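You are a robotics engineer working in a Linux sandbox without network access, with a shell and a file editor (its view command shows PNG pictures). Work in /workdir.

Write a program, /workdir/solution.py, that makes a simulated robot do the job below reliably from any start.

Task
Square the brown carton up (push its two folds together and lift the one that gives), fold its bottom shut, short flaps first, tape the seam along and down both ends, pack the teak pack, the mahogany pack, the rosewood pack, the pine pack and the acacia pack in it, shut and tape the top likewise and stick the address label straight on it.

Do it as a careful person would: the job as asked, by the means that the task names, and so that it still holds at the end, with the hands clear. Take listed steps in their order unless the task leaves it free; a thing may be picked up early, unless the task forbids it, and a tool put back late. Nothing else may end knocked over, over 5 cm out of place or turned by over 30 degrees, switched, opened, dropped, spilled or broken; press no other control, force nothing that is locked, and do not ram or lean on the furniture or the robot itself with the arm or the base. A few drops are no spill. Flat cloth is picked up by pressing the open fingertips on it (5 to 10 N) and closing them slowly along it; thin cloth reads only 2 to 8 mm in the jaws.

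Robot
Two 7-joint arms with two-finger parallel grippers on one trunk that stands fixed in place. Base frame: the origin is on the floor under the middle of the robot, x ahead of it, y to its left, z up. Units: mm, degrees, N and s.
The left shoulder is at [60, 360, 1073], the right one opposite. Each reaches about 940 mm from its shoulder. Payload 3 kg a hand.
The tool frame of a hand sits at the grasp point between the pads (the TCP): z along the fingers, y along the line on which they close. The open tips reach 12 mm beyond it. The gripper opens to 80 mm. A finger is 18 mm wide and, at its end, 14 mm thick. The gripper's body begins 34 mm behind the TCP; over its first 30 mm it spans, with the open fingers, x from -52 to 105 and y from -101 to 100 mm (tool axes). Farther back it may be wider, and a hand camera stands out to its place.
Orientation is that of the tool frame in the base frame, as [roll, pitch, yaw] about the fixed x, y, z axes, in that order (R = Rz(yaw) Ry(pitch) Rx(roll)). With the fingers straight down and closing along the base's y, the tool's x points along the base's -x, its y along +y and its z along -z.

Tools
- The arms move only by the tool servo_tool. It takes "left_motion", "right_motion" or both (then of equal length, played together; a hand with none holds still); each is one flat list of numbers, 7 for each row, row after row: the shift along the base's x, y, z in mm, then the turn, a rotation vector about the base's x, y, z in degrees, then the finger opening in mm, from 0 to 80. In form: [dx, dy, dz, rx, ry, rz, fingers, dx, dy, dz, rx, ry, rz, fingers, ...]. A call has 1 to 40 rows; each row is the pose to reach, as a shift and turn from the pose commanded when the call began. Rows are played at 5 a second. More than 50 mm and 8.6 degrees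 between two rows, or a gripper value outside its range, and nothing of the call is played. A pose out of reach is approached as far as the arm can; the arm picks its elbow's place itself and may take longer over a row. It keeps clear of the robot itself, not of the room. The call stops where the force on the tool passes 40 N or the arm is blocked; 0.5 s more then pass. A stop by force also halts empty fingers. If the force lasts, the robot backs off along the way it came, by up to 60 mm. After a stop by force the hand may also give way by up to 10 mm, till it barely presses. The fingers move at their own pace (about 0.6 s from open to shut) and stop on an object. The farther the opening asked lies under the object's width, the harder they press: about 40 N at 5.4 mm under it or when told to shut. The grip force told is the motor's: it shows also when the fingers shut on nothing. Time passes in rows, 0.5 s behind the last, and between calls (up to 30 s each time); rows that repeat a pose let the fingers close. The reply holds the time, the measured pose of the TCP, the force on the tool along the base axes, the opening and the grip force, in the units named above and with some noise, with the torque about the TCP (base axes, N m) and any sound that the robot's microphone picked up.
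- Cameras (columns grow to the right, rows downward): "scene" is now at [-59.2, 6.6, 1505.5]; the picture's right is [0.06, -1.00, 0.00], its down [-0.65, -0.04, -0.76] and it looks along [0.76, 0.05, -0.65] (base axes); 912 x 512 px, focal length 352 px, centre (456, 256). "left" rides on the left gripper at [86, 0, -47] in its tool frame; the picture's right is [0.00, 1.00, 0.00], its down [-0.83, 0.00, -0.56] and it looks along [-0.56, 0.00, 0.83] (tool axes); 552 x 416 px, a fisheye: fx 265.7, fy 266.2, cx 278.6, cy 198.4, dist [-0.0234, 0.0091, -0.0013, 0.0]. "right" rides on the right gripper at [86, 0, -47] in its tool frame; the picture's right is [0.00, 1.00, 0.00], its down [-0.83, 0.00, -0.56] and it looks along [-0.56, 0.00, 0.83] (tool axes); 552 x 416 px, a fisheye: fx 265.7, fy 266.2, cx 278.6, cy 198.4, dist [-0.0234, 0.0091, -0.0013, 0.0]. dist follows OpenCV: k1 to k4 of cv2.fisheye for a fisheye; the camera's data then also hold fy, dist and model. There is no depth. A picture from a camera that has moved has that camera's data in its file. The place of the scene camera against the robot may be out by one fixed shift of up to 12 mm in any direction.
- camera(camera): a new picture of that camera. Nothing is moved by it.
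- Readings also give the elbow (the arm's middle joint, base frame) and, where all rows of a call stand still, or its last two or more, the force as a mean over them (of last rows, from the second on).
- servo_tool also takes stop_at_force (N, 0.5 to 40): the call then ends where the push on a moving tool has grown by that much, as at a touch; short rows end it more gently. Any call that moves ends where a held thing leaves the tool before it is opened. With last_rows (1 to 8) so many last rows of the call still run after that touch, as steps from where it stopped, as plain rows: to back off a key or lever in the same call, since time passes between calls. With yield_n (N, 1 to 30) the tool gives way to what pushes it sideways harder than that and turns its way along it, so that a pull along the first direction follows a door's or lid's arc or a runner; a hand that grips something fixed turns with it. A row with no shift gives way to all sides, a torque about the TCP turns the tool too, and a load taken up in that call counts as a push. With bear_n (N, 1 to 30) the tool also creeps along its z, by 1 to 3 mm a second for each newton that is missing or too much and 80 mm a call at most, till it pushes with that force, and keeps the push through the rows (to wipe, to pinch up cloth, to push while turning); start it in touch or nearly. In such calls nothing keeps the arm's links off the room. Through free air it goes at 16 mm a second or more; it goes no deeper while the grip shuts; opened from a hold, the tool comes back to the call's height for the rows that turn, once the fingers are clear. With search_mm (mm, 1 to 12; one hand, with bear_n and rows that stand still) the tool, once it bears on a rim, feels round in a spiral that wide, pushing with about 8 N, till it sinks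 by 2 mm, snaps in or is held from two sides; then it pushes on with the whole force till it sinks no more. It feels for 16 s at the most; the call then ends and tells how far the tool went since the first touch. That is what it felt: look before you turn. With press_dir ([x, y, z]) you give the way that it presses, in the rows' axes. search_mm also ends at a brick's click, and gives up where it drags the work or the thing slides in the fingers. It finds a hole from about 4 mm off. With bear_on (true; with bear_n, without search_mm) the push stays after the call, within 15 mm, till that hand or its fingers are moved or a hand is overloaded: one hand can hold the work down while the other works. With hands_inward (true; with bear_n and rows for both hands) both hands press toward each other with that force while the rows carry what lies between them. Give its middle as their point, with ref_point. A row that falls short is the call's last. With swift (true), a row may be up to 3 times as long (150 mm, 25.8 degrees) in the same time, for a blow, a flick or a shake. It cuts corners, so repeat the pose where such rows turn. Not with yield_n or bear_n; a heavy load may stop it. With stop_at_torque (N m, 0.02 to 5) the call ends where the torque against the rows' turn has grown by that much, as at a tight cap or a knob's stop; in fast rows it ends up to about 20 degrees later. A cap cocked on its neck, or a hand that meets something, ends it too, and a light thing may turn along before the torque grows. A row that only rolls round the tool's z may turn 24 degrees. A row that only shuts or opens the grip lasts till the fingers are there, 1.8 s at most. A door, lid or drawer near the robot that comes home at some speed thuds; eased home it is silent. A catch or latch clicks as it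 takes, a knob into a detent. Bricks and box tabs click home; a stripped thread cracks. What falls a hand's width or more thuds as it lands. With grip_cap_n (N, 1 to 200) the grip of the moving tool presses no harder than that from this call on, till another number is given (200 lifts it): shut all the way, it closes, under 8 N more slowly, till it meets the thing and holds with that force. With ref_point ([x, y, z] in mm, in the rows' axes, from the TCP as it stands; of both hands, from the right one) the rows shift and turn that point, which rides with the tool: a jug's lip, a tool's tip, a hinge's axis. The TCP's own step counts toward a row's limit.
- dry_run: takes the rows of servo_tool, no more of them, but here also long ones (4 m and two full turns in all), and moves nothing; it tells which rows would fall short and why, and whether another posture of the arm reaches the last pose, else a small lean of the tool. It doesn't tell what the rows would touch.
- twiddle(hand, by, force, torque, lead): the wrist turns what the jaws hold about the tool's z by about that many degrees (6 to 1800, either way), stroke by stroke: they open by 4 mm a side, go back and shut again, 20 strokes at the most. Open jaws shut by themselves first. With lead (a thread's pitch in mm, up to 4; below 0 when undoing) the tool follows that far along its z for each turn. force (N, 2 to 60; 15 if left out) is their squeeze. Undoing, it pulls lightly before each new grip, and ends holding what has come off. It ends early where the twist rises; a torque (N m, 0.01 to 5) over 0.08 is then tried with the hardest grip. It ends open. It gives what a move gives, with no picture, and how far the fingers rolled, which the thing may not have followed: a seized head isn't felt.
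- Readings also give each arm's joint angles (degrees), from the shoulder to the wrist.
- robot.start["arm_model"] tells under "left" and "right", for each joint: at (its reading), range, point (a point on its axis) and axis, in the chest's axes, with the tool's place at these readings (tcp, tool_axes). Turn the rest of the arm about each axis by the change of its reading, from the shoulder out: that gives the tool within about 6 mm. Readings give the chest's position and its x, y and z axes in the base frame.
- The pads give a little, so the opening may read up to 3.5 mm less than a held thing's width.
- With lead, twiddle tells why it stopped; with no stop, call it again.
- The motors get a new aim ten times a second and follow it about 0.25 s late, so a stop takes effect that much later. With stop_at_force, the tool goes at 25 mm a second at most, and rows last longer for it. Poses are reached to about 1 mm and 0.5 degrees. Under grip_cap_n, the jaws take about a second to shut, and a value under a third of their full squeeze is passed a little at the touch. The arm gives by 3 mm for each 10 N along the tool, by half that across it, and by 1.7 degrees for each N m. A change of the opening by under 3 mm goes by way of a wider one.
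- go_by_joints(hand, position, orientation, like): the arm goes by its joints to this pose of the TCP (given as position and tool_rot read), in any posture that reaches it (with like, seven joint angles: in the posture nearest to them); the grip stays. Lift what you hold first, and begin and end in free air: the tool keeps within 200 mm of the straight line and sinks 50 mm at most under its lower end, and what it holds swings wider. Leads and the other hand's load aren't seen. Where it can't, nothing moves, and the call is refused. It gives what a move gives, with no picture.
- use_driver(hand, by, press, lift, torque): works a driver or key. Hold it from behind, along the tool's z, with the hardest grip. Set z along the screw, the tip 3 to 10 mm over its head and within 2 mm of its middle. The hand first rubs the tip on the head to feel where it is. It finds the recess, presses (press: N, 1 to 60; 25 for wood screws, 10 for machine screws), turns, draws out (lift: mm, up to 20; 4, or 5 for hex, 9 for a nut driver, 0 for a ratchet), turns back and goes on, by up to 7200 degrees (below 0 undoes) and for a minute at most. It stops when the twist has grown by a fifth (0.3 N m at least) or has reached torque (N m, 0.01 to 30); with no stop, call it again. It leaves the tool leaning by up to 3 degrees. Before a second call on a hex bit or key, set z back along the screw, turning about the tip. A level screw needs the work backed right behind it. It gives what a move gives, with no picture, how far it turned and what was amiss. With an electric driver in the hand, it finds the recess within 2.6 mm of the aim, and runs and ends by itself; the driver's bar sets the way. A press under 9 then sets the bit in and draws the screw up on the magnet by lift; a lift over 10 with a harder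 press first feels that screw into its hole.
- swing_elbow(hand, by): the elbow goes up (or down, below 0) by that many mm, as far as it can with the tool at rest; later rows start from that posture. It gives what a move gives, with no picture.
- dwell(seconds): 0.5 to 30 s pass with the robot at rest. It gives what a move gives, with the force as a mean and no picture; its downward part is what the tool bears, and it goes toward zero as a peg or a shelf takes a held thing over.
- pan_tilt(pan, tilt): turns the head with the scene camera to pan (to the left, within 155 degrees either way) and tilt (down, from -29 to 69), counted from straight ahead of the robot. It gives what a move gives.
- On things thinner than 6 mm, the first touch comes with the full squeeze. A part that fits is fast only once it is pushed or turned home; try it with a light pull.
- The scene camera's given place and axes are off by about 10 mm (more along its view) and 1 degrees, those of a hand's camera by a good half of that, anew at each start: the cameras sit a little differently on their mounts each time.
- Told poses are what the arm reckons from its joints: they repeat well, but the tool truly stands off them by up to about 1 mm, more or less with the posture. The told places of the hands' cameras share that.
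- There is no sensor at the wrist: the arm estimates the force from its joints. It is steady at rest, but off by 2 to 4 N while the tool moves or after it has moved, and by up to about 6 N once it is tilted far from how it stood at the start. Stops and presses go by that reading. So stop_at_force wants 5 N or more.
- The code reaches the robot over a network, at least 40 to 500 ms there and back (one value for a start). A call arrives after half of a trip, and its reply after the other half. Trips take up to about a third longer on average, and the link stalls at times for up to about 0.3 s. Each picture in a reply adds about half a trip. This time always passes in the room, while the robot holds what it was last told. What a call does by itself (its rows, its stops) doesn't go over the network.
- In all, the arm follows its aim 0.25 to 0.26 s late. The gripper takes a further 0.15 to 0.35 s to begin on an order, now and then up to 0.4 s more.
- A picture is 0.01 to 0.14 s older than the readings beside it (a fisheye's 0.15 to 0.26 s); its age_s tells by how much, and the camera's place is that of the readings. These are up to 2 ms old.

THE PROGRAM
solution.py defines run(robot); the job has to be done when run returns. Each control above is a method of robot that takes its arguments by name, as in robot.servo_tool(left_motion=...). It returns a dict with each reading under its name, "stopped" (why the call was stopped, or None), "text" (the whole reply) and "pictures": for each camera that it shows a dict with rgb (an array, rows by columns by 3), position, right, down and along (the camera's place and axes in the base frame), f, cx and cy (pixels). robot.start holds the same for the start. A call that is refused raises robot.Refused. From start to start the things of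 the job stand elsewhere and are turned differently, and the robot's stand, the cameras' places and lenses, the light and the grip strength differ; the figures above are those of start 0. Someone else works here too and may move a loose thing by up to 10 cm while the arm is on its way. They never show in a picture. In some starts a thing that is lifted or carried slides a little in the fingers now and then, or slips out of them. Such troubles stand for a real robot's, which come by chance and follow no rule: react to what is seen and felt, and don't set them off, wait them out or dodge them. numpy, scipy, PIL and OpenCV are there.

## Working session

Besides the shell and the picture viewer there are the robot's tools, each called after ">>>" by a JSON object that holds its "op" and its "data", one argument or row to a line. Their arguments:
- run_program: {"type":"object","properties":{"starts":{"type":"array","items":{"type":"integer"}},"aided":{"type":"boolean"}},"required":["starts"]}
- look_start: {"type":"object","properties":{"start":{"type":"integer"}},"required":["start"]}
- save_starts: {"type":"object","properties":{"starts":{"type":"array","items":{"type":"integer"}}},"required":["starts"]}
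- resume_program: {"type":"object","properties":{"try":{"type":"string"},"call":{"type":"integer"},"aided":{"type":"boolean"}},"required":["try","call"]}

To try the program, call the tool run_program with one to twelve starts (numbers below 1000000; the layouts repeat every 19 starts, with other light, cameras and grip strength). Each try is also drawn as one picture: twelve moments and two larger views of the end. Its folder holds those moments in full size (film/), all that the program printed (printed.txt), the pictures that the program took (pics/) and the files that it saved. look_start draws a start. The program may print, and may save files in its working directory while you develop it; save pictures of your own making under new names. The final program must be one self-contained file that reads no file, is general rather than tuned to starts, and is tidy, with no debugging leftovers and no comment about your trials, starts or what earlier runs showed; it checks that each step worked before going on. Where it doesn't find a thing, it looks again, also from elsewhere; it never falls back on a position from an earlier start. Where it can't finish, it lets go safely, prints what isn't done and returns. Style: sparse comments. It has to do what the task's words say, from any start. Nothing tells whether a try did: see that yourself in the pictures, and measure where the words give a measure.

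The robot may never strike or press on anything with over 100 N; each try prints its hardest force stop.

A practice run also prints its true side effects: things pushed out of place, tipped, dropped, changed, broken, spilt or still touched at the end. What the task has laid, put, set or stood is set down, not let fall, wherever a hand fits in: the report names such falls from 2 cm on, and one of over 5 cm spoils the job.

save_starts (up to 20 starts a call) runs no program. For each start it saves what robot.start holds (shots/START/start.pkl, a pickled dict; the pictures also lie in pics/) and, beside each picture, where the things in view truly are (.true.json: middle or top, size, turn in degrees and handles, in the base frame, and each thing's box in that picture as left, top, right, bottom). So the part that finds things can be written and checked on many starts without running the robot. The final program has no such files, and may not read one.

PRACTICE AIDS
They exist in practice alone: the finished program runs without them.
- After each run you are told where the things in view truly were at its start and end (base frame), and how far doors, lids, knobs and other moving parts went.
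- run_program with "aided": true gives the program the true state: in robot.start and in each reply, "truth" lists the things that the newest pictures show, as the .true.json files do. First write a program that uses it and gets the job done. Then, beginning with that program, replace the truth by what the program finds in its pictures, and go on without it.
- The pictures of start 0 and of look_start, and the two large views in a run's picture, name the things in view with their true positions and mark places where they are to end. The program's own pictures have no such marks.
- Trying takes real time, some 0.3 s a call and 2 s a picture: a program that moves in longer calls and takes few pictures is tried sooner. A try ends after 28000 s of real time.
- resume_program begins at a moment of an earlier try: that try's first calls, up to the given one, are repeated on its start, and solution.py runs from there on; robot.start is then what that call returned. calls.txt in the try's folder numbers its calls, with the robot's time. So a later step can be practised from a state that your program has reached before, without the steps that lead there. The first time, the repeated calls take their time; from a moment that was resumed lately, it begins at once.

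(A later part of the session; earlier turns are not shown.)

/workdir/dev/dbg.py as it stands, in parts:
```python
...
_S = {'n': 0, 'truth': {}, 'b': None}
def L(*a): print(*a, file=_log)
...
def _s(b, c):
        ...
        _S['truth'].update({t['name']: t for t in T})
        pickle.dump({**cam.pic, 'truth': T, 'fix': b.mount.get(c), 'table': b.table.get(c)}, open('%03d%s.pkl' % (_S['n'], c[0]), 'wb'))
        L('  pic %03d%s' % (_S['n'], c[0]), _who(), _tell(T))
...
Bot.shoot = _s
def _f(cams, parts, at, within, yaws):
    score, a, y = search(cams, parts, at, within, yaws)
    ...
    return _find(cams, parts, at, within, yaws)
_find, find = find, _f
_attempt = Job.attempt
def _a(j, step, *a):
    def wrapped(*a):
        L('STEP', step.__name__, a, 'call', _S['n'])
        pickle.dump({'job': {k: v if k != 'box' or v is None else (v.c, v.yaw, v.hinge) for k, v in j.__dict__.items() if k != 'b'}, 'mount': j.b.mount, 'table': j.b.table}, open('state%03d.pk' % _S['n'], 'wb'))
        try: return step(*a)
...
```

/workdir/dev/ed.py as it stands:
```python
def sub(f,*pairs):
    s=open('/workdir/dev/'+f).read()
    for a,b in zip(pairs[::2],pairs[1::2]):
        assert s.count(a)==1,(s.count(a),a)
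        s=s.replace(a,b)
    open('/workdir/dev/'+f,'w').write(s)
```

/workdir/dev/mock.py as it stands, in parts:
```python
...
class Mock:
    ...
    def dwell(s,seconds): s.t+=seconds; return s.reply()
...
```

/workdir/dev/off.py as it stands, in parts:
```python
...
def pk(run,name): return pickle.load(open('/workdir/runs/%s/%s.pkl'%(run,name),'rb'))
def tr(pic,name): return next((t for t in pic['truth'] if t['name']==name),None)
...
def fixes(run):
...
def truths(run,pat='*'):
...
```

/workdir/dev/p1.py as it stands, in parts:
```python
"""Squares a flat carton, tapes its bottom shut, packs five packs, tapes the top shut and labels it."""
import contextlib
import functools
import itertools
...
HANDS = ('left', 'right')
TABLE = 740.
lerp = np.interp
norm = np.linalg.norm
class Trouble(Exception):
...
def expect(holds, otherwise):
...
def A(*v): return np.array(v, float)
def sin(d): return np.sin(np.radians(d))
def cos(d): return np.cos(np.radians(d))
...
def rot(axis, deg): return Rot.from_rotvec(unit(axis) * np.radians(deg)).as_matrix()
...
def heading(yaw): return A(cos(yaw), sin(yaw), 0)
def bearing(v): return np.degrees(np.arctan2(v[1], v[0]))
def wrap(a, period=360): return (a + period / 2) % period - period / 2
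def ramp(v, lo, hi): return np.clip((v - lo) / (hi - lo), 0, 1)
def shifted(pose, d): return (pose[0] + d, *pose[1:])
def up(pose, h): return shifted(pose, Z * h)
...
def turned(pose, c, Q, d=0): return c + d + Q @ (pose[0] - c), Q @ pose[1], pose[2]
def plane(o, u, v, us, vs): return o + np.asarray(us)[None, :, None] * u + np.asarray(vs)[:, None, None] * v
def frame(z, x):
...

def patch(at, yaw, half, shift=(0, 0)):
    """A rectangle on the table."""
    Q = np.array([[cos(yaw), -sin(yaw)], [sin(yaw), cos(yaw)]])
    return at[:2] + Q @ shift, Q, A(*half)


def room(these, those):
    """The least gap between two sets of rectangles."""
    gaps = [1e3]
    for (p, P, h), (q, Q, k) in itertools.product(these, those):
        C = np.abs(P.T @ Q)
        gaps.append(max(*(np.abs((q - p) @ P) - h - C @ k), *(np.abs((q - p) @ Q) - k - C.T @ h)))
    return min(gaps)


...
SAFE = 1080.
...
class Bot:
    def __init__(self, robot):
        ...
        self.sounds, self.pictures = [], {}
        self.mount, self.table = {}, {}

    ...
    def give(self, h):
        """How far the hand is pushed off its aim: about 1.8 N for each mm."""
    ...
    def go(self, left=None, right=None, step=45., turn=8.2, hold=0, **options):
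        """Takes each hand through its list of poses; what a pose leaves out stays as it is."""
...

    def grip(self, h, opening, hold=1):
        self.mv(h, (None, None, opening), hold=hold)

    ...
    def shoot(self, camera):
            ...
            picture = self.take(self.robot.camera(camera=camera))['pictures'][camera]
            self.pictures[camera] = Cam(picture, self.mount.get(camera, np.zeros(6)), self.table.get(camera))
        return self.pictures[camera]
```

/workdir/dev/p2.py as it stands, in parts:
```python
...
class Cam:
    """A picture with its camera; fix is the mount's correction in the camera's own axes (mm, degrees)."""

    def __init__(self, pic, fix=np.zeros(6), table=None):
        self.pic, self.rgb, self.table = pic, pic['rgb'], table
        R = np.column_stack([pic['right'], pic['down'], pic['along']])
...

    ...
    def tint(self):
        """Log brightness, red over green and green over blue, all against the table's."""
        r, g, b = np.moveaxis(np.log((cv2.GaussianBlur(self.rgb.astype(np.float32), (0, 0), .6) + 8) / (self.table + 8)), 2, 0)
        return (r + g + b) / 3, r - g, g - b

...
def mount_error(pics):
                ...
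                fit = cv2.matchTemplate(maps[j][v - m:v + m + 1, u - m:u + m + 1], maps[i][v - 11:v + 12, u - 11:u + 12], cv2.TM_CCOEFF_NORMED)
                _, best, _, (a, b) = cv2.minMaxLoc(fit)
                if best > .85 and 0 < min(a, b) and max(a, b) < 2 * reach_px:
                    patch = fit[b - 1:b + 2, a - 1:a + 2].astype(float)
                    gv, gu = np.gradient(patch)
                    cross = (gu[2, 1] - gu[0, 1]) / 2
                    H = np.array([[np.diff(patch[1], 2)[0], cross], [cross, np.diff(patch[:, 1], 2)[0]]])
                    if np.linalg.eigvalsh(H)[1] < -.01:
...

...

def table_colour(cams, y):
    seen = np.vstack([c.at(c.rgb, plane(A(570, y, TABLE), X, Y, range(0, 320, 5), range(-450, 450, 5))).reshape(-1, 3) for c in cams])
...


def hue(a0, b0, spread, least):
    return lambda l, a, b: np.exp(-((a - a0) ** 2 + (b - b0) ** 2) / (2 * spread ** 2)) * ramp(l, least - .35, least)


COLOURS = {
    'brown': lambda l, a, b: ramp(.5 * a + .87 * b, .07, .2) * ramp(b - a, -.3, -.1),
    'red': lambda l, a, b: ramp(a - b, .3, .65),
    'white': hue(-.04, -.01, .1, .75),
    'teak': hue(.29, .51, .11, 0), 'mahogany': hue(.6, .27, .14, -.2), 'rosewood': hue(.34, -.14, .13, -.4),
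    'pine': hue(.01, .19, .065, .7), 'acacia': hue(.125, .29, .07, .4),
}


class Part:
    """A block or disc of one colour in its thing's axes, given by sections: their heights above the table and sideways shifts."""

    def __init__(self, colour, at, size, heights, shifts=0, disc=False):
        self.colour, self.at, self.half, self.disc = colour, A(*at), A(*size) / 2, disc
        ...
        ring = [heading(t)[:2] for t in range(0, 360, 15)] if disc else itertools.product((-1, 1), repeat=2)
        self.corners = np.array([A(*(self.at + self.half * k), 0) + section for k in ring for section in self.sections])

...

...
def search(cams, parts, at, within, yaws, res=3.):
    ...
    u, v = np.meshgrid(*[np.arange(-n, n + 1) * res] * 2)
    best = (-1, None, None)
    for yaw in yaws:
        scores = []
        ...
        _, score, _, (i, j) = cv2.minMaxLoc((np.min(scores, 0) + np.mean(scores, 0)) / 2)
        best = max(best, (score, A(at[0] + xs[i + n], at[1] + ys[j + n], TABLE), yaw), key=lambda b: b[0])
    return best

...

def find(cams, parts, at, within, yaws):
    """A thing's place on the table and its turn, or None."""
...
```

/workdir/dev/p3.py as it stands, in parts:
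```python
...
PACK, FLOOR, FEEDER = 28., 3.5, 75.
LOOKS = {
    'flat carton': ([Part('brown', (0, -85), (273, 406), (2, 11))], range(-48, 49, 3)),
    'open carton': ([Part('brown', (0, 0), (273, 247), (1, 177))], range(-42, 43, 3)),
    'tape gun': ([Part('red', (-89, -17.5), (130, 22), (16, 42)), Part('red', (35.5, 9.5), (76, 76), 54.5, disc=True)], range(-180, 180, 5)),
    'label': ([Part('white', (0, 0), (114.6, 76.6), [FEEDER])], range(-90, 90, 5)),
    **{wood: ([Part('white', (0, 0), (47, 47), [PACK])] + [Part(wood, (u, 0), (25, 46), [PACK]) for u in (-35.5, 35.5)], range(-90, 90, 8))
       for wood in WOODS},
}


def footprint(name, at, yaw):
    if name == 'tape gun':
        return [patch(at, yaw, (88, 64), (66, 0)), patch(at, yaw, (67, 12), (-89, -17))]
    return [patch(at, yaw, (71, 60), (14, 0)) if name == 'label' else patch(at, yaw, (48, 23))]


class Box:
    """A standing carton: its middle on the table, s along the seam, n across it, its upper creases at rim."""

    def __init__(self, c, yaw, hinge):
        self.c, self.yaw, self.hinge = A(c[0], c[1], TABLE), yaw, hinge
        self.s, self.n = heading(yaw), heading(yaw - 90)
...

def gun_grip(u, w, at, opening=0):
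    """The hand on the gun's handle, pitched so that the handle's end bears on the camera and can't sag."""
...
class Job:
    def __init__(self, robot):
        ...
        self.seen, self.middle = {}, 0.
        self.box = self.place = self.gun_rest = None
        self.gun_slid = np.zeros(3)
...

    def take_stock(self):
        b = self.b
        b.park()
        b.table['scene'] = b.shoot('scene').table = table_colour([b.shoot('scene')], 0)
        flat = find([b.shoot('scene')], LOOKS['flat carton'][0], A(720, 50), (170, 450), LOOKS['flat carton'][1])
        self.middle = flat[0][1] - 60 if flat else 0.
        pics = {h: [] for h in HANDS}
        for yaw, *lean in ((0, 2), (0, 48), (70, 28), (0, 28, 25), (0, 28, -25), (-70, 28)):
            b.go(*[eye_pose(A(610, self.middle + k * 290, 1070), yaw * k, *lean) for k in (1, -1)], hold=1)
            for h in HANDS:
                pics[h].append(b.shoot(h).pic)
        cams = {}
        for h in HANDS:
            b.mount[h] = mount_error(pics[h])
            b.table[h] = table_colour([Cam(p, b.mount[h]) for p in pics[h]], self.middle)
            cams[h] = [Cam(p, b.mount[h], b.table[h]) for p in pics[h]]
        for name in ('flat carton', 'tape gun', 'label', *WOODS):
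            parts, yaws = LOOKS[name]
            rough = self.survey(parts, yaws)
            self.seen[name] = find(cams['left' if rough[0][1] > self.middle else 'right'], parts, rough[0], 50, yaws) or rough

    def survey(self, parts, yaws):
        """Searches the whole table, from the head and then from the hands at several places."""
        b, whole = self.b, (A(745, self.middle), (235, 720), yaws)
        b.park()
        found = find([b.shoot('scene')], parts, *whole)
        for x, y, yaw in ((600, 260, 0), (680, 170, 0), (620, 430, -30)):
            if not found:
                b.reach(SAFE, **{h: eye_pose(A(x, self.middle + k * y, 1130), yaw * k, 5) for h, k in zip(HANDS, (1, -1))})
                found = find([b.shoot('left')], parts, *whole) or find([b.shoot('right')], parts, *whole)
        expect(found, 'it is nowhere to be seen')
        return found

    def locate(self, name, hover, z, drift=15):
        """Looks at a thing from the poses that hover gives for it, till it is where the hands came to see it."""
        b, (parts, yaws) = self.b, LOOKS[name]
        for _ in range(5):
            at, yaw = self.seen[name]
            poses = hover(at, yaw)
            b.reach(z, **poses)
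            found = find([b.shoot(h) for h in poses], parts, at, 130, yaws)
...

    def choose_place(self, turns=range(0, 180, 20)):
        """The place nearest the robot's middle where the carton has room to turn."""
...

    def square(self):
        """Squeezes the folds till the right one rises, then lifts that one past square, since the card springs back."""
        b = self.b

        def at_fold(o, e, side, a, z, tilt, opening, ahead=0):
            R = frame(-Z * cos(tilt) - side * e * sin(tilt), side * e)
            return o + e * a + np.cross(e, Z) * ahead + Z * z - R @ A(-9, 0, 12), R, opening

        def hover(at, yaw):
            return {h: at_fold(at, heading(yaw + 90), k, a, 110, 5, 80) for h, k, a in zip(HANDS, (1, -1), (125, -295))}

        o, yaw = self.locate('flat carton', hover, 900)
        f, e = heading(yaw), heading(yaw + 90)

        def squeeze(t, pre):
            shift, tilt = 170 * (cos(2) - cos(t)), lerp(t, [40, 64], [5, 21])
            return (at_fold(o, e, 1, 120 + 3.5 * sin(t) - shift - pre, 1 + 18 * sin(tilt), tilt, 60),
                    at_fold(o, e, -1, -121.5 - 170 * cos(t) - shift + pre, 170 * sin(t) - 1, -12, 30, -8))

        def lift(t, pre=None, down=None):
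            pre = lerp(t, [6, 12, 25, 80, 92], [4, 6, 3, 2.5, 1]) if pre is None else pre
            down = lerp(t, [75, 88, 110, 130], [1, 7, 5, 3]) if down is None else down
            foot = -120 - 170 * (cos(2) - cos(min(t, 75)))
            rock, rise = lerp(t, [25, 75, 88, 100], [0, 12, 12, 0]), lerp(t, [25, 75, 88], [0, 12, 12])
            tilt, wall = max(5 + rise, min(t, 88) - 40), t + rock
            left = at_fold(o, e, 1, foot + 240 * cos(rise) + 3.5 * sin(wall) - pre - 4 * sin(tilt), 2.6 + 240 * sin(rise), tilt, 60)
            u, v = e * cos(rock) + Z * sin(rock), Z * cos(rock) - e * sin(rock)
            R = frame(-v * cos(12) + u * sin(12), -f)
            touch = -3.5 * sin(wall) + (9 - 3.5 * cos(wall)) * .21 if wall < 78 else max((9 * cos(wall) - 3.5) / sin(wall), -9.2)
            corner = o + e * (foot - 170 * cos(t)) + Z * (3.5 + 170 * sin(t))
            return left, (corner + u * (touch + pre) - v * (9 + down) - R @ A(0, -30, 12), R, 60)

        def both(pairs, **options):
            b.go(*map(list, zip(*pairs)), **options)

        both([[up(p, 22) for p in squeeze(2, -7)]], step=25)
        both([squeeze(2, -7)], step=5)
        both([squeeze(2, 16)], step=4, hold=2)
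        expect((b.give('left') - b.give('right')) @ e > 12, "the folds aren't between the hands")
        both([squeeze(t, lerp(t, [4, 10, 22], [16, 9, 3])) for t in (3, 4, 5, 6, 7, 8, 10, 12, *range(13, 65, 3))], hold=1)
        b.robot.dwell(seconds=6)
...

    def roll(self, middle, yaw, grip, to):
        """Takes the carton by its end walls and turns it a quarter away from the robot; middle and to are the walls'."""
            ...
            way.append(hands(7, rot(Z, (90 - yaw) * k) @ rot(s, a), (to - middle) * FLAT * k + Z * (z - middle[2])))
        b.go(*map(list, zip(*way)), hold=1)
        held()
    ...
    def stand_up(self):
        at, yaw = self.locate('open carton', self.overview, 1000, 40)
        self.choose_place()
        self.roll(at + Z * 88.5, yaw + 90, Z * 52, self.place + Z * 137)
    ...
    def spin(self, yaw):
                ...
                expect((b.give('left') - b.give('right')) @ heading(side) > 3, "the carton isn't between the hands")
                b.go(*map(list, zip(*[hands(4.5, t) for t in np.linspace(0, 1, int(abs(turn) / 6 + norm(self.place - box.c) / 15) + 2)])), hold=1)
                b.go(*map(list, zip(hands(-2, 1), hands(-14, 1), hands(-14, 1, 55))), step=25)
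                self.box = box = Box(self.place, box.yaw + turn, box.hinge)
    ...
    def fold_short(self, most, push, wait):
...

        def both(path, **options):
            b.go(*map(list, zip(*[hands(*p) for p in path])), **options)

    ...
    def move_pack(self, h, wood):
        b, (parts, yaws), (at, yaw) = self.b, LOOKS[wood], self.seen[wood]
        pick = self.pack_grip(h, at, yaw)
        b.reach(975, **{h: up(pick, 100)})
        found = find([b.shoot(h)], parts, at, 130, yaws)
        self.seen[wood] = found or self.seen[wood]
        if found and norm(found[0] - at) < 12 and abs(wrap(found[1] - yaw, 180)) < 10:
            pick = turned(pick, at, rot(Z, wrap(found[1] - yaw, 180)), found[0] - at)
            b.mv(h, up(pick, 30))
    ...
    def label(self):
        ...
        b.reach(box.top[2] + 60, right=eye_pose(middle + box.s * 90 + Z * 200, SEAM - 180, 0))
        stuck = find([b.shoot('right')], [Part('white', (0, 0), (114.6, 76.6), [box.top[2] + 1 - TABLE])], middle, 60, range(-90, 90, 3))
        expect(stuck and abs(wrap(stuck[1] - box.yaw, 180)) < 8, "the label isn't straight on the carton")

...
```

```bash
cd /workdir/dev; python3 - <<'E'
from ed import sub
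# ---- p1
sub('p1.py','import contextlib\n','import collections\nimport contextlib\n',
'''def patch(at, yaw, half, shift=(0, 0)):
    """A rectangle on the table."""''','''def patch(at, yaw, half, shift=(0, 0), radius=0):
    """A rectangle on the table, grown by a radius."""''',
"return at[:2] + Q @ shift, Q, A(*half)","return at[:2] + Q @ shift, Q, A(*half), radius",
"for (p, P, h), (q, Q, k) in itertools","for (p, P, h, a), (q, Q, k, b) in itertools",
"*(np.abs((q - p) @ Q) - k - C.T @ h)))","*(np.abs((q - p) @ Q) - k - C.T @ h)) - a - b)",
"self.mount, self.table = {}, {}","self.mount, self.card = {}, {}",
"self.table.get(camera))","self.card.get(camera))")
# ---- p2
s=open('p2.py').read()
sub('p2.py','''"""A picture with its camera; fix is the mount's correction in the camera's own axes (mm, degrees)."""''',
'''"""A picture with its camera; fix corrects the mount in its own axes (mm, degrees), card is the carton's colour in it."""''',
"fix=np.zeros(6), table=None):\n        self.pic, self.rgb, self.table = pic, pic['rgb'], table","fix=np.zeros(6), card=None):\n        self.pic, self.rgb, self.card = pic, pic['rgb'], card",
"all against the table's.","all against the carton's.","/ (self.table + 8))","/ (self.card + 8))",
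s[s.index("def table_colour"):s.index("def hue(")],'''def colour_of(cams, points, share):
    """The colour at these points; share picks it by brightness."""
    seen = np.vstack([c.at(c.rgb, points).reshape(-1, 3) for c in cams])
    seen = seen[np.argsort(seen.sum(1))][:np.isfinite(seen[:, 0]).sum()]
    return np.median(seen[int(len(seen) * (share - .2)):int(len(seen) * (share + .2))], 0)


def card_by_table(cams, y):
    """A first guess at the carton's colour, from the dark table's."""
    return (colour_of(cams, plane(A(570, y, TABLE), X, Y, range(0, 320, 5), range(-450, 450, 5)), .3) + 8) * A(2.6, 2.3, 1.8) - 8


''',
s[s.index("COLOURS = {"):s.index("class Part")],'''COLOURS = {
    'brown': lambda l, a, b: ramp(.5 * a + .87 * b, -.2, -.07) * ramp(b - a, -.4, -.2),
    'red': lambda l, a, b: ramp(a - b, .4, .75),
    'white': hue(-.19, -.26, .1, -.05),
    'teak': hue(.15, .26, .11, -.8), 'mahogany': hue(.46, .02, .14, -1), 'rosewood': hue(.19, -.38, .13, -1.2),
    'pine': hue(-.11, -.04, .06, -.1), 'acacia': hue(-.01, .05, .065, -.4),
}


''',
"heights, shifts=0, disc=False):","heights, shifts=0, disc=False, solid=False):",
"for k in ring for section in self.sections])","for k in ring for section in self.sections + [Z * TABLE] * solid])",
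s[s.index("def find("):],'''Found = collections.namedtuple('Found', 'at yaw shape score')


def find(cams, shapes, at, within, yaws):
    """A thing's place on the table, its turn and which of the shapes it has; or None."""
    rough = sorted(((*search(cams, parts, at, within, yaws), shape) for shape, parts in shapes.items()), key=lambda r: -r[0])
    best, found = .35, None
    for score, at, yaw, shape in rough[:3]:
        if score > max(.33, rough[0][0] - .12):
            at, yaw, fit = refine(cams, shapes[shape], at, yaw)
            if fit > best:
                best, found = fit, Found(at, yaw, shape, score)
    return found
''')
# ---- p3
s=open('p3.py').read()
sub('p3.py',s[s.index("LOOKS = {"):s.index("class Box:")],'''LOOKS = {
    'tape gun': ({'lying': [Part('red', (-89, -17.5), (130, 22), (16, 42)), Part('red', (35.5, 9.5), (76, 76), 54.5, disc=True)]}, range(-180, 180, 5)),
    'label': ({'fed': [Part('white', (0, 0), (114.6, 76.6), FEEDER)]}, range(-90, 90, 5)),
    **{wood: ({'lying': [Part(colour, (u, 0), (size, 46), PACK, solid=True) for colour, u, size in ((wood, -35.5, 25), ('white', 0, 47), (wood, 35.5, 25))]},
              range(-90, 90, 8)) for wood in WOODS},
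}


def lying(*angles):
    """The unfolded carton on its side, opened by so many degrees."""
    return {t: [Part('brown', (0, 0), (273, 240 - 6 * cos(t) + 7 * sin(t)), A(.5, 7, 0, 7) + 170 * sin(t) * A(0, 0, 1, 1), 85 * cos(t) * A(1, 1, -1, -1))]
            for t in angles}, range(-48, 49, 3)


def footprint(name, at, yaw):
    if name == 'tape gun':
        return [patch(at, yaw, (0, 0), (36, 11), 56), patch(at, yaw, (48, 42), (106, -22)), patch(at, yaw, (72, 12), (-84, -17))]
    return [patch(at, yaw, (71, 60), (14, 0)) if name == 'label' else patch(at, yaw, (48, 23))]


''',
"self.box = self.place = self.gun_rest = None","self.carton = self.box = self.place = self.gun_rest = None",
s[s.index("    def take_stock"):s.index("    def choose_place")],'''    def take_stock(self):
        """Calibrates the hands' cameras, takes the carton as the measure of colour and finds everything."""
        b = self.b
        b.park()
        scene = b.shoot('scene')
        scene.card = card_by_table([scene], 0)
        flat = find([scene], lying(2)[0], A(720, 0), (170, 450), lying(2)[1])
        self.middle = flat.at[1] + 25 if flat else 0.
        pics = {h: [] for h in HANDS}
        for yaw, *lean in ((0, 2), (0, 48), (70, 28), (0, 28, 25), (0, 28, -25), (-70, 28)):
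            b.go(*[eye_pose(A(610, self.middle + k * 290, 1070), yaw * k, *lean) for k in (1, -1)], hold=1)
            for h in HANDS:
                pics[h].append(b.shoot(h).pic)

        def cams(h): return [Cam(p, b.mount[h], b.card.get(h)) for p in pics[h]]

        for h in HANDS:
            b.mount[h] = mount_error(pics[h])
            b.card[h] = card_by_table(cams(h), self.middle)
        flat = find(cams('left') + cams('right'), lying(2)[0], A(720, self.middle), (170, 300), lying(2)[1])
        expect(flat, 'the flat carton is nowhere to be seen')
        self.carton = flat.at
        for h in HANDS:
            b.card[h] = colour_of(cams(h), plane(flat.at + Z * 10, heading(flat.yaw), heading(flat.yaw + 90), range(-110, 111, 5), range(-170, 171, 5)), .7)
        views = {h: cams(h) for h in HANDS}
        for name, (shapes, yaws) in LOOKS.items():
            found = best(find(views[h], shapes, A(755, self.middle + k * 330), (215, 390), yaws) for h, k in zip(HANDS, (1, -1)))
            self.seen[name] = (found if found and found.score > .55 else self.survey(shapes, yaws))[:2]

    def survey(self, shapes, yaws):
        """Searches the whole table from several places."""
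        b, found = self.b, None
        for x, y, yaw in ((600, 270, 0), (680, 170, 0), (620, 430, -30)):
            b.reach(SAFE, **{h: eye_pose(A(x, self.middle + k * y, 1130), yaw * k, 0) for h, k in zip(HANDS, (1, -1))})
            found = best([found] + [find([b.shoot(h)], shapes, A(745, self.middle), (235, 720), yaws) for h in HANDS])
            if found and found.score > .55:
                break
        expect(found, 'it is nowhere to be seen')
        return found

    def locate(self, name, hover, z):
        """Looks at a thing from the poses that hover gives for it, till it is where the hands came to see it."""
        b, (shapes, yaws) = self.b, LOOKS[name]
        for _ in range(5):
            at, yaw = self.seen[name]
            poses = hover(at, yaw)
            b.reach(z, **poses)
            found = find([b.shoot(h) for h in poses], shapes, at, 130, yaws)
            self.seen[name] = (found or self.survey(shapes, yaws))[:2]
            if found and norm(found.at - at) < 15 and abs(wrap(found.yaw - yaw, 180)) < 15:
                return found[:2]
        raise Trouble(f"the {name} can't be made out")

    def see_carton(self, shapes, yaws, at, z):
        """Looks at the carton from both sides, till it is where the hands came to see it."""
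        b = self.b
        for _ in range(4):
            eyes = [A(at[0] - 130, at[1] + k * 250, SAFE + 45) for k in (1, -1)]
            poses = {h: eye_pose(eye, bearing(at - eye), -5) for h, eye in zip(HANDS, eyes)}
            if any(norm(b.aim[h][0] - poses[h][0]) > 40 for h in HANDS):
                b.reach(z, **poses)
            found = find([b.shoot(h) for h in HANDS], shapes, at, 130, yaws)
            if found and norm(found.at - at) < 40:
                return found
            at = (found or self.survey(shapes, yaws)).at
        raise Trouble("the carton can't be made out")

    def see_box(self, half=BASE):
        """Measures the standing carton; its yaw is the one nearest to what was expected."""
        box = self.box
        shapes = {flaps: [Part('brown', (0, 0), 2 * A(*half), (1, box.hinge + flaps))] for flaps in (3, 85)}
        found = self.see_carton(shapes, range(0, 180, 4), box.c, box.rim[2] + 130)
        self.box = Box(found.at, found.yaw, box.hinge).facing(box.yaw)
        return self.box

    def others(self, *but):
        return [p for name, pose in self.seen.items() if name not in but for p in footprint(name, *pose)]

''',
s[s.index("    def square(self):"):s.index("    def roll(self")],'''    def square(self):
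        for _ in range(5):
            at, yaw, t, _ = self.see_carton(*lying(*range(2, 24, 2), *range(25, 80, 6), *range(80, 101, 4)), self.carton, 960)
            self.carton, e = at, heading(yaw + 90)
            if t > 82:
                return
            if t < 5:
                self.squeeze_folds(at + e * 85 * cos(t), yaw)
            else:
                self.lift_fold(at + e * 85 * cos(t), yaw, t)
        raise Trouble("the carton doesn't stay square")

    def finger_room(self, at, yaw, openings):
        """Where along a fold's wall, and how far apart, the fingers find room."""
        def cost(choice):
            ahead, opening = choice
            return max(0, 15 - room([patch(at, yaw, (opening / 2 + 20, 17), (ahead, 0))], self.others())) + (abs(ahead) - opening) / 20
        return min(((a, g) for g in openings for a in range(-36, 37, 6) if abs(a) + g / 2 < 38), key=cost)

    def squeeze_folds(self, o, yaw):
        """Pushes the folds together till the right one rises; o is the middle of the wall that lies on the table."""
        b, e = self.b, heading(yaw + 90)
        left, right = self.finger_room(o + e * 143, yaw, (2, 30, 60)), self.finger_room(o - e * 302, yaw, (2, 30))

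        def hands(t, pre, right_pre=None):
            shift, tilt = 170 * (cos(2) - cos(t)), lerp(t, [40, 66], [5, 22])
            return (at_fold(o + e * (120 + 3.5 * sin(t) - shift - pre) + Z * (1.3 + 18 * sin(tilt) + 2.5 * ramp(t, 22, 38)), e, 1, tilt, *left),
                    at_fold(o + e * (-121.5 - 170 * cos(t) - shift + (pre if right_pre is None else right_pre)) + Z * (170 * sin(t) - 1), e, -1, -12, *right))

        b.reach(900, **{h: up(p, 60) for h, p in zip(HANDS, hands(2, -7))})
        b.go(*hands(2, -7), step=8)
        expect(max(b.give(h)[2] for h in HANDS) < 4, "the fingers don't reach the table")
        b.go(*hands(2, 16), step=4, hold=2)
        expect((b.give('left') - b.give('right')) @ e > 12, "the folds aren't between the hands")
        b.both([hands(t, lerp(t, [4, 10, 22], [16, 9, 3])) for t in (3, 4, 5, 6, 7, 8, 10, 12, *range(15, 67, 3))], hold=1)
        b.robot.dwell(seconds=6)
        b.both([hands(t, lerp(t, [12, 30], [-8, 0]), 0) for t in range(62, 9, -4)] + [[up(p, z) for p in hands(10, -8, -6)] for z in (0, 70)])

    def lift_fold(self, o, yaw, rest):
        """Lifts the right fold far past square, since the card springs back."""
        b, f, e, first = self.b, heading(yaw), heading(yaw + 90), min(rest - 1, 25)
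        fingers = self.finger_room(o + e * 143, yaw, (2, 30, 60))
        ahead, _ = self.finger_room(o - e * (145 + 170 * cos(first)), yaw, [0])

        def foot(t): return -120 - 170 * (cos(first) - cos(min(t, 75)))

        def left(t, pre):
            rise = lerp(t, [25, 75], [0, 12])
            tilt = max(5 + rise, t - 40)
            return at_fold(o + e * (foot(t) + 240 * cos(rise) + 3.5 * sin(t + rise) - pre - 4 * sin(tilt)) + Z * (3 + 240 * sin(rise)), e, 1, tilt, *fingers)

        def corner(at, t, rock, pre, down):
            u, v, wall = e * cos(rock) + Z * sin(rock), Z * cos(rock) - e * sin(rock), t + rock
            R = frame(-v * cos(12) + u * sin(12), -f)
            touch = -3.5 * sin(wall) + (9 - 3.5 * cos(wall)) * .21 if wall < 78 else max((9 * cos(wall) - 3.5) / sin(wall), -9.2)
            return o + f * ahead + e * (at - 170 * cos(t)) + Z * (3.5 + 170 * sin(t)) + u * (touch + pre) - v * (9 + down) - R @ A(0, -30, 12), R, 60

        def right(t, pre=1., down=None):
            return corner(foot(t), t, lerp(t, [25, 75, 88, 100], [0, 12, 12, 0]), pre, lerp(t, [75, 88, 110, 130], [1, 7, 5, 3]) if down is None else down)

        way = [corner(-120, t, 0, -8, 0) for t in np.linspace(rest - 1, first, 1 + int((rest - first) / 4))]
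        b.reach(930, right=up(way[0], 45), left=up(left(first, -8), 40 + 170 * sin(rest)))
        b.mv('right', *way, step=9)
        b.mv('left', up(left(first, -8), 30))
        b.mv('left', left(first, -8), step=8)
        b.go(left(first, 4), right(first, 4), step=6, hold=1)
        expect((b.give('left') - b.give('right')) @ e > 2.5, "the folds aren't between the hands")
        b.both([(left(t, pre), right(t, pre)) for t in np.linspace(first, 88, 28)[1:] for pre in [lerp(t, [6, 12, 25, 80, 92], [4, 6, 3, 2.5, 1])]], hold=1)
        b.go([shifted(b.aim['left'], e * a + Z * z) for a, z in ((0, -15), (8, -20), (25, -15), (50, 30), (150, 160))],
             [right(t) for t in (90, 93, 96, 100, 100)], step=12)
        b.mv('right', *map(right, np.arange(100, 133, 2.5)), hold=2)
        b.robot.dwell(seconds=15)
        off = shifted(right(100, -2, -2), Z * 4 - e * 30)
        b.mv('right', *[right(t, -2, -2) for t in range(130, 100, -5)], off)
        b.mv('right', shifted(off, e * 70), step=8, hold=1)
        b.mv('right', shifted(off, e * 55), shifted(off, e * 55 + Z * 80))
        self.carton = o + e * (foot(90) + 124)

''',
"def gun_grip(",'''def at_fold(tip, e, side, tilt, ahead, opening):
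    R = frame(-Z * cos(tilt) - side * e * sin(tilt), side * e)
    return tip + np.cross(e, Z) * ahead - R @ A(-9, 0, 12), R, opening


def gun_grip(''',
"at, yaw = self.locate('open carton', self.overview, 1000, 40)\n        self.choose_place()","at, yaw, _, _ = self.see_carton(*lying(88, 92), self.carton, 1000)\n        self.choose_place()",
"b.go(*map(list, zip(*way)), hold=1)","b.both(way, hold=1)",
"b.go(*map(list, zip(*[hands(4.5, t) for t in np.linspace(0, 1, int(abs(turn) / 6 + norm(self.place - box.c) / 15) + 2)])), hold=1)",
"b.both([hands(4.5, t) for t in np.linspace(0, 1, int(abs(turn) / 6 + norm(self.place - box.c) / 15) + 2)], hold=1)",
"b.go(*map(list, zip(hands(-2, 1), hands(-14, 1), hands(-14, 1, 55))), step=25)","b.both([hands(-2, 1), hands(-14, 1), hands(-14, 1, 55)], step=25)",
"b, (parts, yaws), (at, yaw) = self.b, LOOKS[wood], self.seen[wood]","b, (shapes, yaws), (at, yaw) = self.b, LOOKS[wood], self.seen[wood]",
'''        found = find([b.shoot(h)], parts, at, 130, yaws)
        self.seen[wood] = found or self.seen[wood]
        if found and norm(found[0] - at) < 12 and abs(wrap(found[1] - yaw, 180)) < 10:
            pick = turned(pick, at, rot(Z, wrap(found[1] - yaw, 180)), found[0] - at)''','''        found = find([b.shoot(h)], shapes, at, 130, yaws)
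        self.seen[wood] = (found or self.seen[wood])[:2]
        if found and norm(found.at - at) < 12 and abs(wrap(found.yaw - yaw, 180)) < 10:
            pick = turned(pick, at, rot(Z, wrap(found.yaw - yaw, 180)), found.at - at)''',
'''[Part('white', (0, 0), (114.6, 76.6), [box.top[2] + 1 - TABLE])], middle''','''{'stuck': [Part('white', (0, 0), (114.6, 76.6), box.top[2] + 1 - TABLE)]}, middle''',
"wrap(stuck[1] - box.yaw, 180)","wrap(stuck.yaw - box.yaw, 180)")
s=open('p3.py').read()
s=s.replace('''        def both(path, **options):
            b.go(*map(list, zip(*[hands(*p) for p in path])), **options)''','''        def both(path, **options): b.both([hands(*p) for p in path], **options)''')
open('p3.py','w').write(s)
sub('p1.py','''    def grip(self, h, opening''','''    def both(self, pairs, **options):
        self.go(*map(list, zip(*pairs)), **options)

    def grip(self, h, opening''')
open('p2.py','a').write('''

def best(finds):
    return max(filter(None, finds), key=lambda found: found.score, default=None)
''')
sub('p2.py',"best, found = .35, None","top, found = .35, None","if fit > best:\n                best, found","if fit > top:\n                top, found",
"    best = (-1, None, None)\n","    top = (-1, None, None)\n","        best = max(best, (score","        top = max(top, (score","key=lambda b: b[0])\n    return best","key=lambda b: b[0])\n    return top",
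"_, best, _, (a, b) = cv2.minMaxLoc(fit)\n                if best > .85","_, peak, _, (a, b) = cv2.minMaxLoc(fit)\n                if peak > .85",
"patch = fit[b - 1:b + 2, a - 1:a + 2].astype(float)\n                    gv, gu = np.gradient(patch)","near = fit[b - 1:b + 2, a - 1:a + 2].astype(float)\n                    gv, gu = np.gradient(near)",
"np.diff(patch[1], 2)[0], cross], [cross, np.diff(patch[:, 1], 2)[0]","np.diff(near[1], 2)[0], cross], [cross, np.diff(near[:, 1], 2)[0]")
sub('dbg.py',"'table': b.table.get(c)}","'card': b.card.get(c)}","'table': j.b.table}","'card': j.b.card}")
s=open('dbg.py').read()
sub('dbg.py',s[s.index("def _f(cams"):s.index("_find, find = find, _f")],'''def _f(cams, shapes, at, within, yaws):
    found = _find(cams, shapes, at, within, yaws)
    k = next((n for n, v in LOOKS.items() if v[0] is shapes), 'label' if 'stuck' in shapes else 'box' if 85 in shapes and 3 in shapes else 'carton')
    if not found:
        score, a, y = search(cams, next(iter(shapes.values())), at, within, yaws)
        L('  find %s x%d NONE (first shape: score %.2f fit %.2f)' % (k, len(cams), score, refine(cams, next(iter(shapes.values())), a, y)[2]), a[:2], y); return found
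    name, dy = {'carton': ('brown carton', 90), 'box': ('brown carton inside', 0), 'tape gun': ('red tape gun', 0), 'label': ('address label', 90)}.get(k, (k + ' pack', 0))
    t = _S['truth'].get(name)
    a = found.at + (heading(found.yaw + 90) * 85 * cos(found.shape) if k == 'carton' else 0)
    err = t and ('err', (a - A(*t.get('centre', t.get('top'))))[:2], '%.1f' % wrap(found.yaw - t['yaw'] - dy, 180))
    L('  find %s/%s x%d score %.2f fit %.2f' % (k, found.shape, len(cams), found.score, refine(cams, shapes[found.shape], *found[:2])[2]), found.at[:2], '%.1f' % found.yaw, *(err or ()))
    return found
''')
E
./mk2.sh dbg.py
cat > t12.py <<'E'
import warnings; warnings.simplefilter('ignore')
exec(open('off.py').read())
NM={'tape gun':('red tape gun',0),'label':('address label',90),**{w:(w+' pack',0) for w in WOODS}}
def raw():
    for r in (196,203,200,192):
        run='058_start%d'%r; st=pickle.load(open(sorted(glob.glob('/workdir/runs/%s/state*.pk'%run))[1],'rb'))
        yield r,run,{H:[pk(run,os.path.basename(g)[:-4]) for g in sorted(glob.glob('/workdir/runs/%s/[0-9]*%s.pkl'%(run,H[0])))[:6]] for H in HANDS},st['mount'],truths(run,'0[012]*'),pk(run,os.path.basename(sorted(glob.glob('/workdir/runs/%s/*s.pkl'%run))[0])[:-4])
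    for r in (115,124,129,130):
        run='057_start%d'%r; yield r,run,{H:[pk(run,'c%s%d'%(H[0],i)) for i in range(6)] for H in HANDS},{H:fixes(run)[H[0]] for H in HANDS},truths(run),pk(run,'s0')
CARD={}
for r,run,pics,mount,T,sp in raw():
    scene=Cam(sp); scene.card=card_by_table([scene],0); f=find([scene], lying(2)[0], A(720, 0), (170, 450), lying(2)[1])
    mid=np.mean([pics[h][0]['position'][1] for h in HANDS]); card={}
    cams=lambda h:[Cam(p,mount[h],card.get(h)) for p in pics[h]]
    for h in HANDS: card[h]=card_by_table(cams(h),mid)
    flat = find(cams('left') + cams('right'), lying(2)[0], A(720, mid), (170, 300), lying(2)[1]); c=T['brown carton']
    s='scene %.2f %s flat %.2f %s'%(f.score,(f.at-flat.at)[:2].round(),flat.score,(flat.at+heading(flat.yaw+90)*85-A(*c['centre']))[:2].round())
    for h in HANDS: card[h]=colour_of(cams(h), plane(flat.at + Z * 10, heading(flat.yaw), heading(flat.yaw + 90), range(-110, 111, 5), range(-170, 171, 5)), .7)
    V={h:cams(h) for h in HANDS}; CARD[run]=card
    for name,(shapes,yaws) in LOOKS.items():
        F=[find(V[h], shapes, A(755, mid + k * 330), (215, 390), yaws) for h, k in zip(HANDS, (1, -1))]; b=best(F); t=T.get(NM[name][0]); o=[x for x in F if x and x is not b]
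        s+=' | %s %.2f%s %s'%(name[:3],b.score,'(%.2f)'%o[0].score if o else '',t and (b.at-A(*t['centre']))[:2].round())
    print(r,s)
pickle.dump(CARD,open('cards.pkl','wb'))
run='058_start192'
for l in open('/workdir/runs/%s/log.txt'%run):
    if 'pic' in l and 'see_box' in l and l.split()[1][-1]=='l':
        n=int(l.split()[1][:3]); P=[pk(run,'%03d%s'%(n+i,c)) for i,c in enumerate('lr')]; cams=[Cam(p,p['fix'],CARD[run][h]) for p,h in zip(P,HANDS)]
        t=tr(P[0],'brown carton inside'); hinge={921:183,748:98.2}.get(int(t['top'][2]))
        if hinge and n<420:
            shapes={fl:[Part('brown',(0,0),2*A(*BASE),(1,hinge+fl))] for fl in (3,85)}; f=find(cams,shapes,A(*t['top'])+A(9,9,0),130,range(0,180,4))
            print(n,f.shape,'%.2f'%f.score,'%.2f'%refine(cams,shapes[f.shape],*f[:2])[2],(f.at-A(*t['top']))[:2],'%.1f'%wrap(f.yaw-t['yaw'],180),end=' | ')
E
python3 t12.py | sed 's/\. / /g; s/\.\]/]/g; s/\[ */[/g; s/  */ /g'
```

```text
196 scene 0.62 [18 -2] flat 0.79 [-1 -2] | tap 0.92 [-1 1] | lab 0.77(0.60) [-1 1] | tea 0.84 [-1 -0] | mah 0.81 [-1 -0] | ros 0.73 [-1 -0] | pin 0.76 [-1 -1] | aca 0.69 [-1 -1]
203 scene 0.65 [-8 26] flat 0.84 [0 1] | tap 0.92 [0 1] | lab 0.93(0.47) [-0 0] | tea 0.81 [1 0] | mah 0.76 [1 0] | ros 0.84 [1 1] | pin 0.62 [1 1] | aca 0.81 [0 0]
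200 scene 0.56 [23 9] flat 0.81 [1 0] | tap 0.91 [1 0] | lab 0.82(0.55) [1 -0] | tea 0.80 [-0 -0] | mah 0.73 [1 -1] | ros 0.71 [1 -0] | pin 0.68(0.65) [-1 -3] | aca 0.78 [-0 0]
192 scene 0.82 [4 2] flat 0.84 [-0 -2] | tap 0.90 [-0 -0] | lab 0.76(0.43) [-0 -1] | tea 0.80 [-0 -1] | mah 0.83 [0 0] | ros 0.76 [-0 0] | pin 0.64 [-0 1] | aca 0.81 [-0 0]
115 scene 0.85 [-2 -19] flat 0.81 [0 -2] | tap 0.89 [1 -1] | lab 0.86(0.46) [1 -0] | tea 0.79 [-0 -0] | mah 0.84 [-0 1] | ros 0.79 [-0 1] | pin 0.60 [-1 1] | aca 0.71 [-1 1]
124 scene 0.69 [-12 -10] flat 0.83 [2 -0] | tap 0.91 [0 -0] | lab 0.78(0.46) [0 -1] | tea 0.79 [-0 -0] | mah 0.71 [0 -0] | ros 0.70 [-1 1] | pin 0.69(0.62) [-0 -2] | aca 0.79 [-1 -0]
129 scene 0.55 [13 26] flat 0.84 [-2 1] | tap 0.86 [-1 1] | lab 0.88(0.49) [-1 1] | tea 0.77 [-1 0] | mah 0.85 [-1 1] | ros 0.83 [-1 1] | pin 0.67 [-1 1] | aca 0.65 [-1 2]
130 scene 0.73 [-13 8] flat 0.86 [1 1] | tap 0.92 [-1 -0] | lab 0.86(0.55) [-1 0] | tea 0.79 [-1 -1] | mah 0.85 [1 -0] | ros 0.73 [0 -1] | pin 0.67 [0 -0] | aca 0.81 [0 -0]
103 3 0.46 0.55 [3.5 -1.2] -0.0 | 120 3 0.59 0.59 [1.7 -1.8] 0.1 | 137 3 0.46 0.60 [-1 -1.4] -0.2 | 150 3 0.45 0.62 [-1.3 -1.1] -0.8 | 207 3 0.67 0.81 [-0.8 -1.5] -0.1 | 241 3 0.65 0.80 [1.4 -0.7] -0.2 | 281 3 0.67 0.79 [1.9 -1.2] -0.7 | 305 3 0.73 0.81 [-0.6 0.5] -0.3 | 344 85 0.59 0.79 [0.8 -0.5] -0.4 | 378 85 0.56 0.71 [0 -0.6] -0.4 | 417 85 0.48 0.72 [0.3 0.1] 0.4 | 
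```

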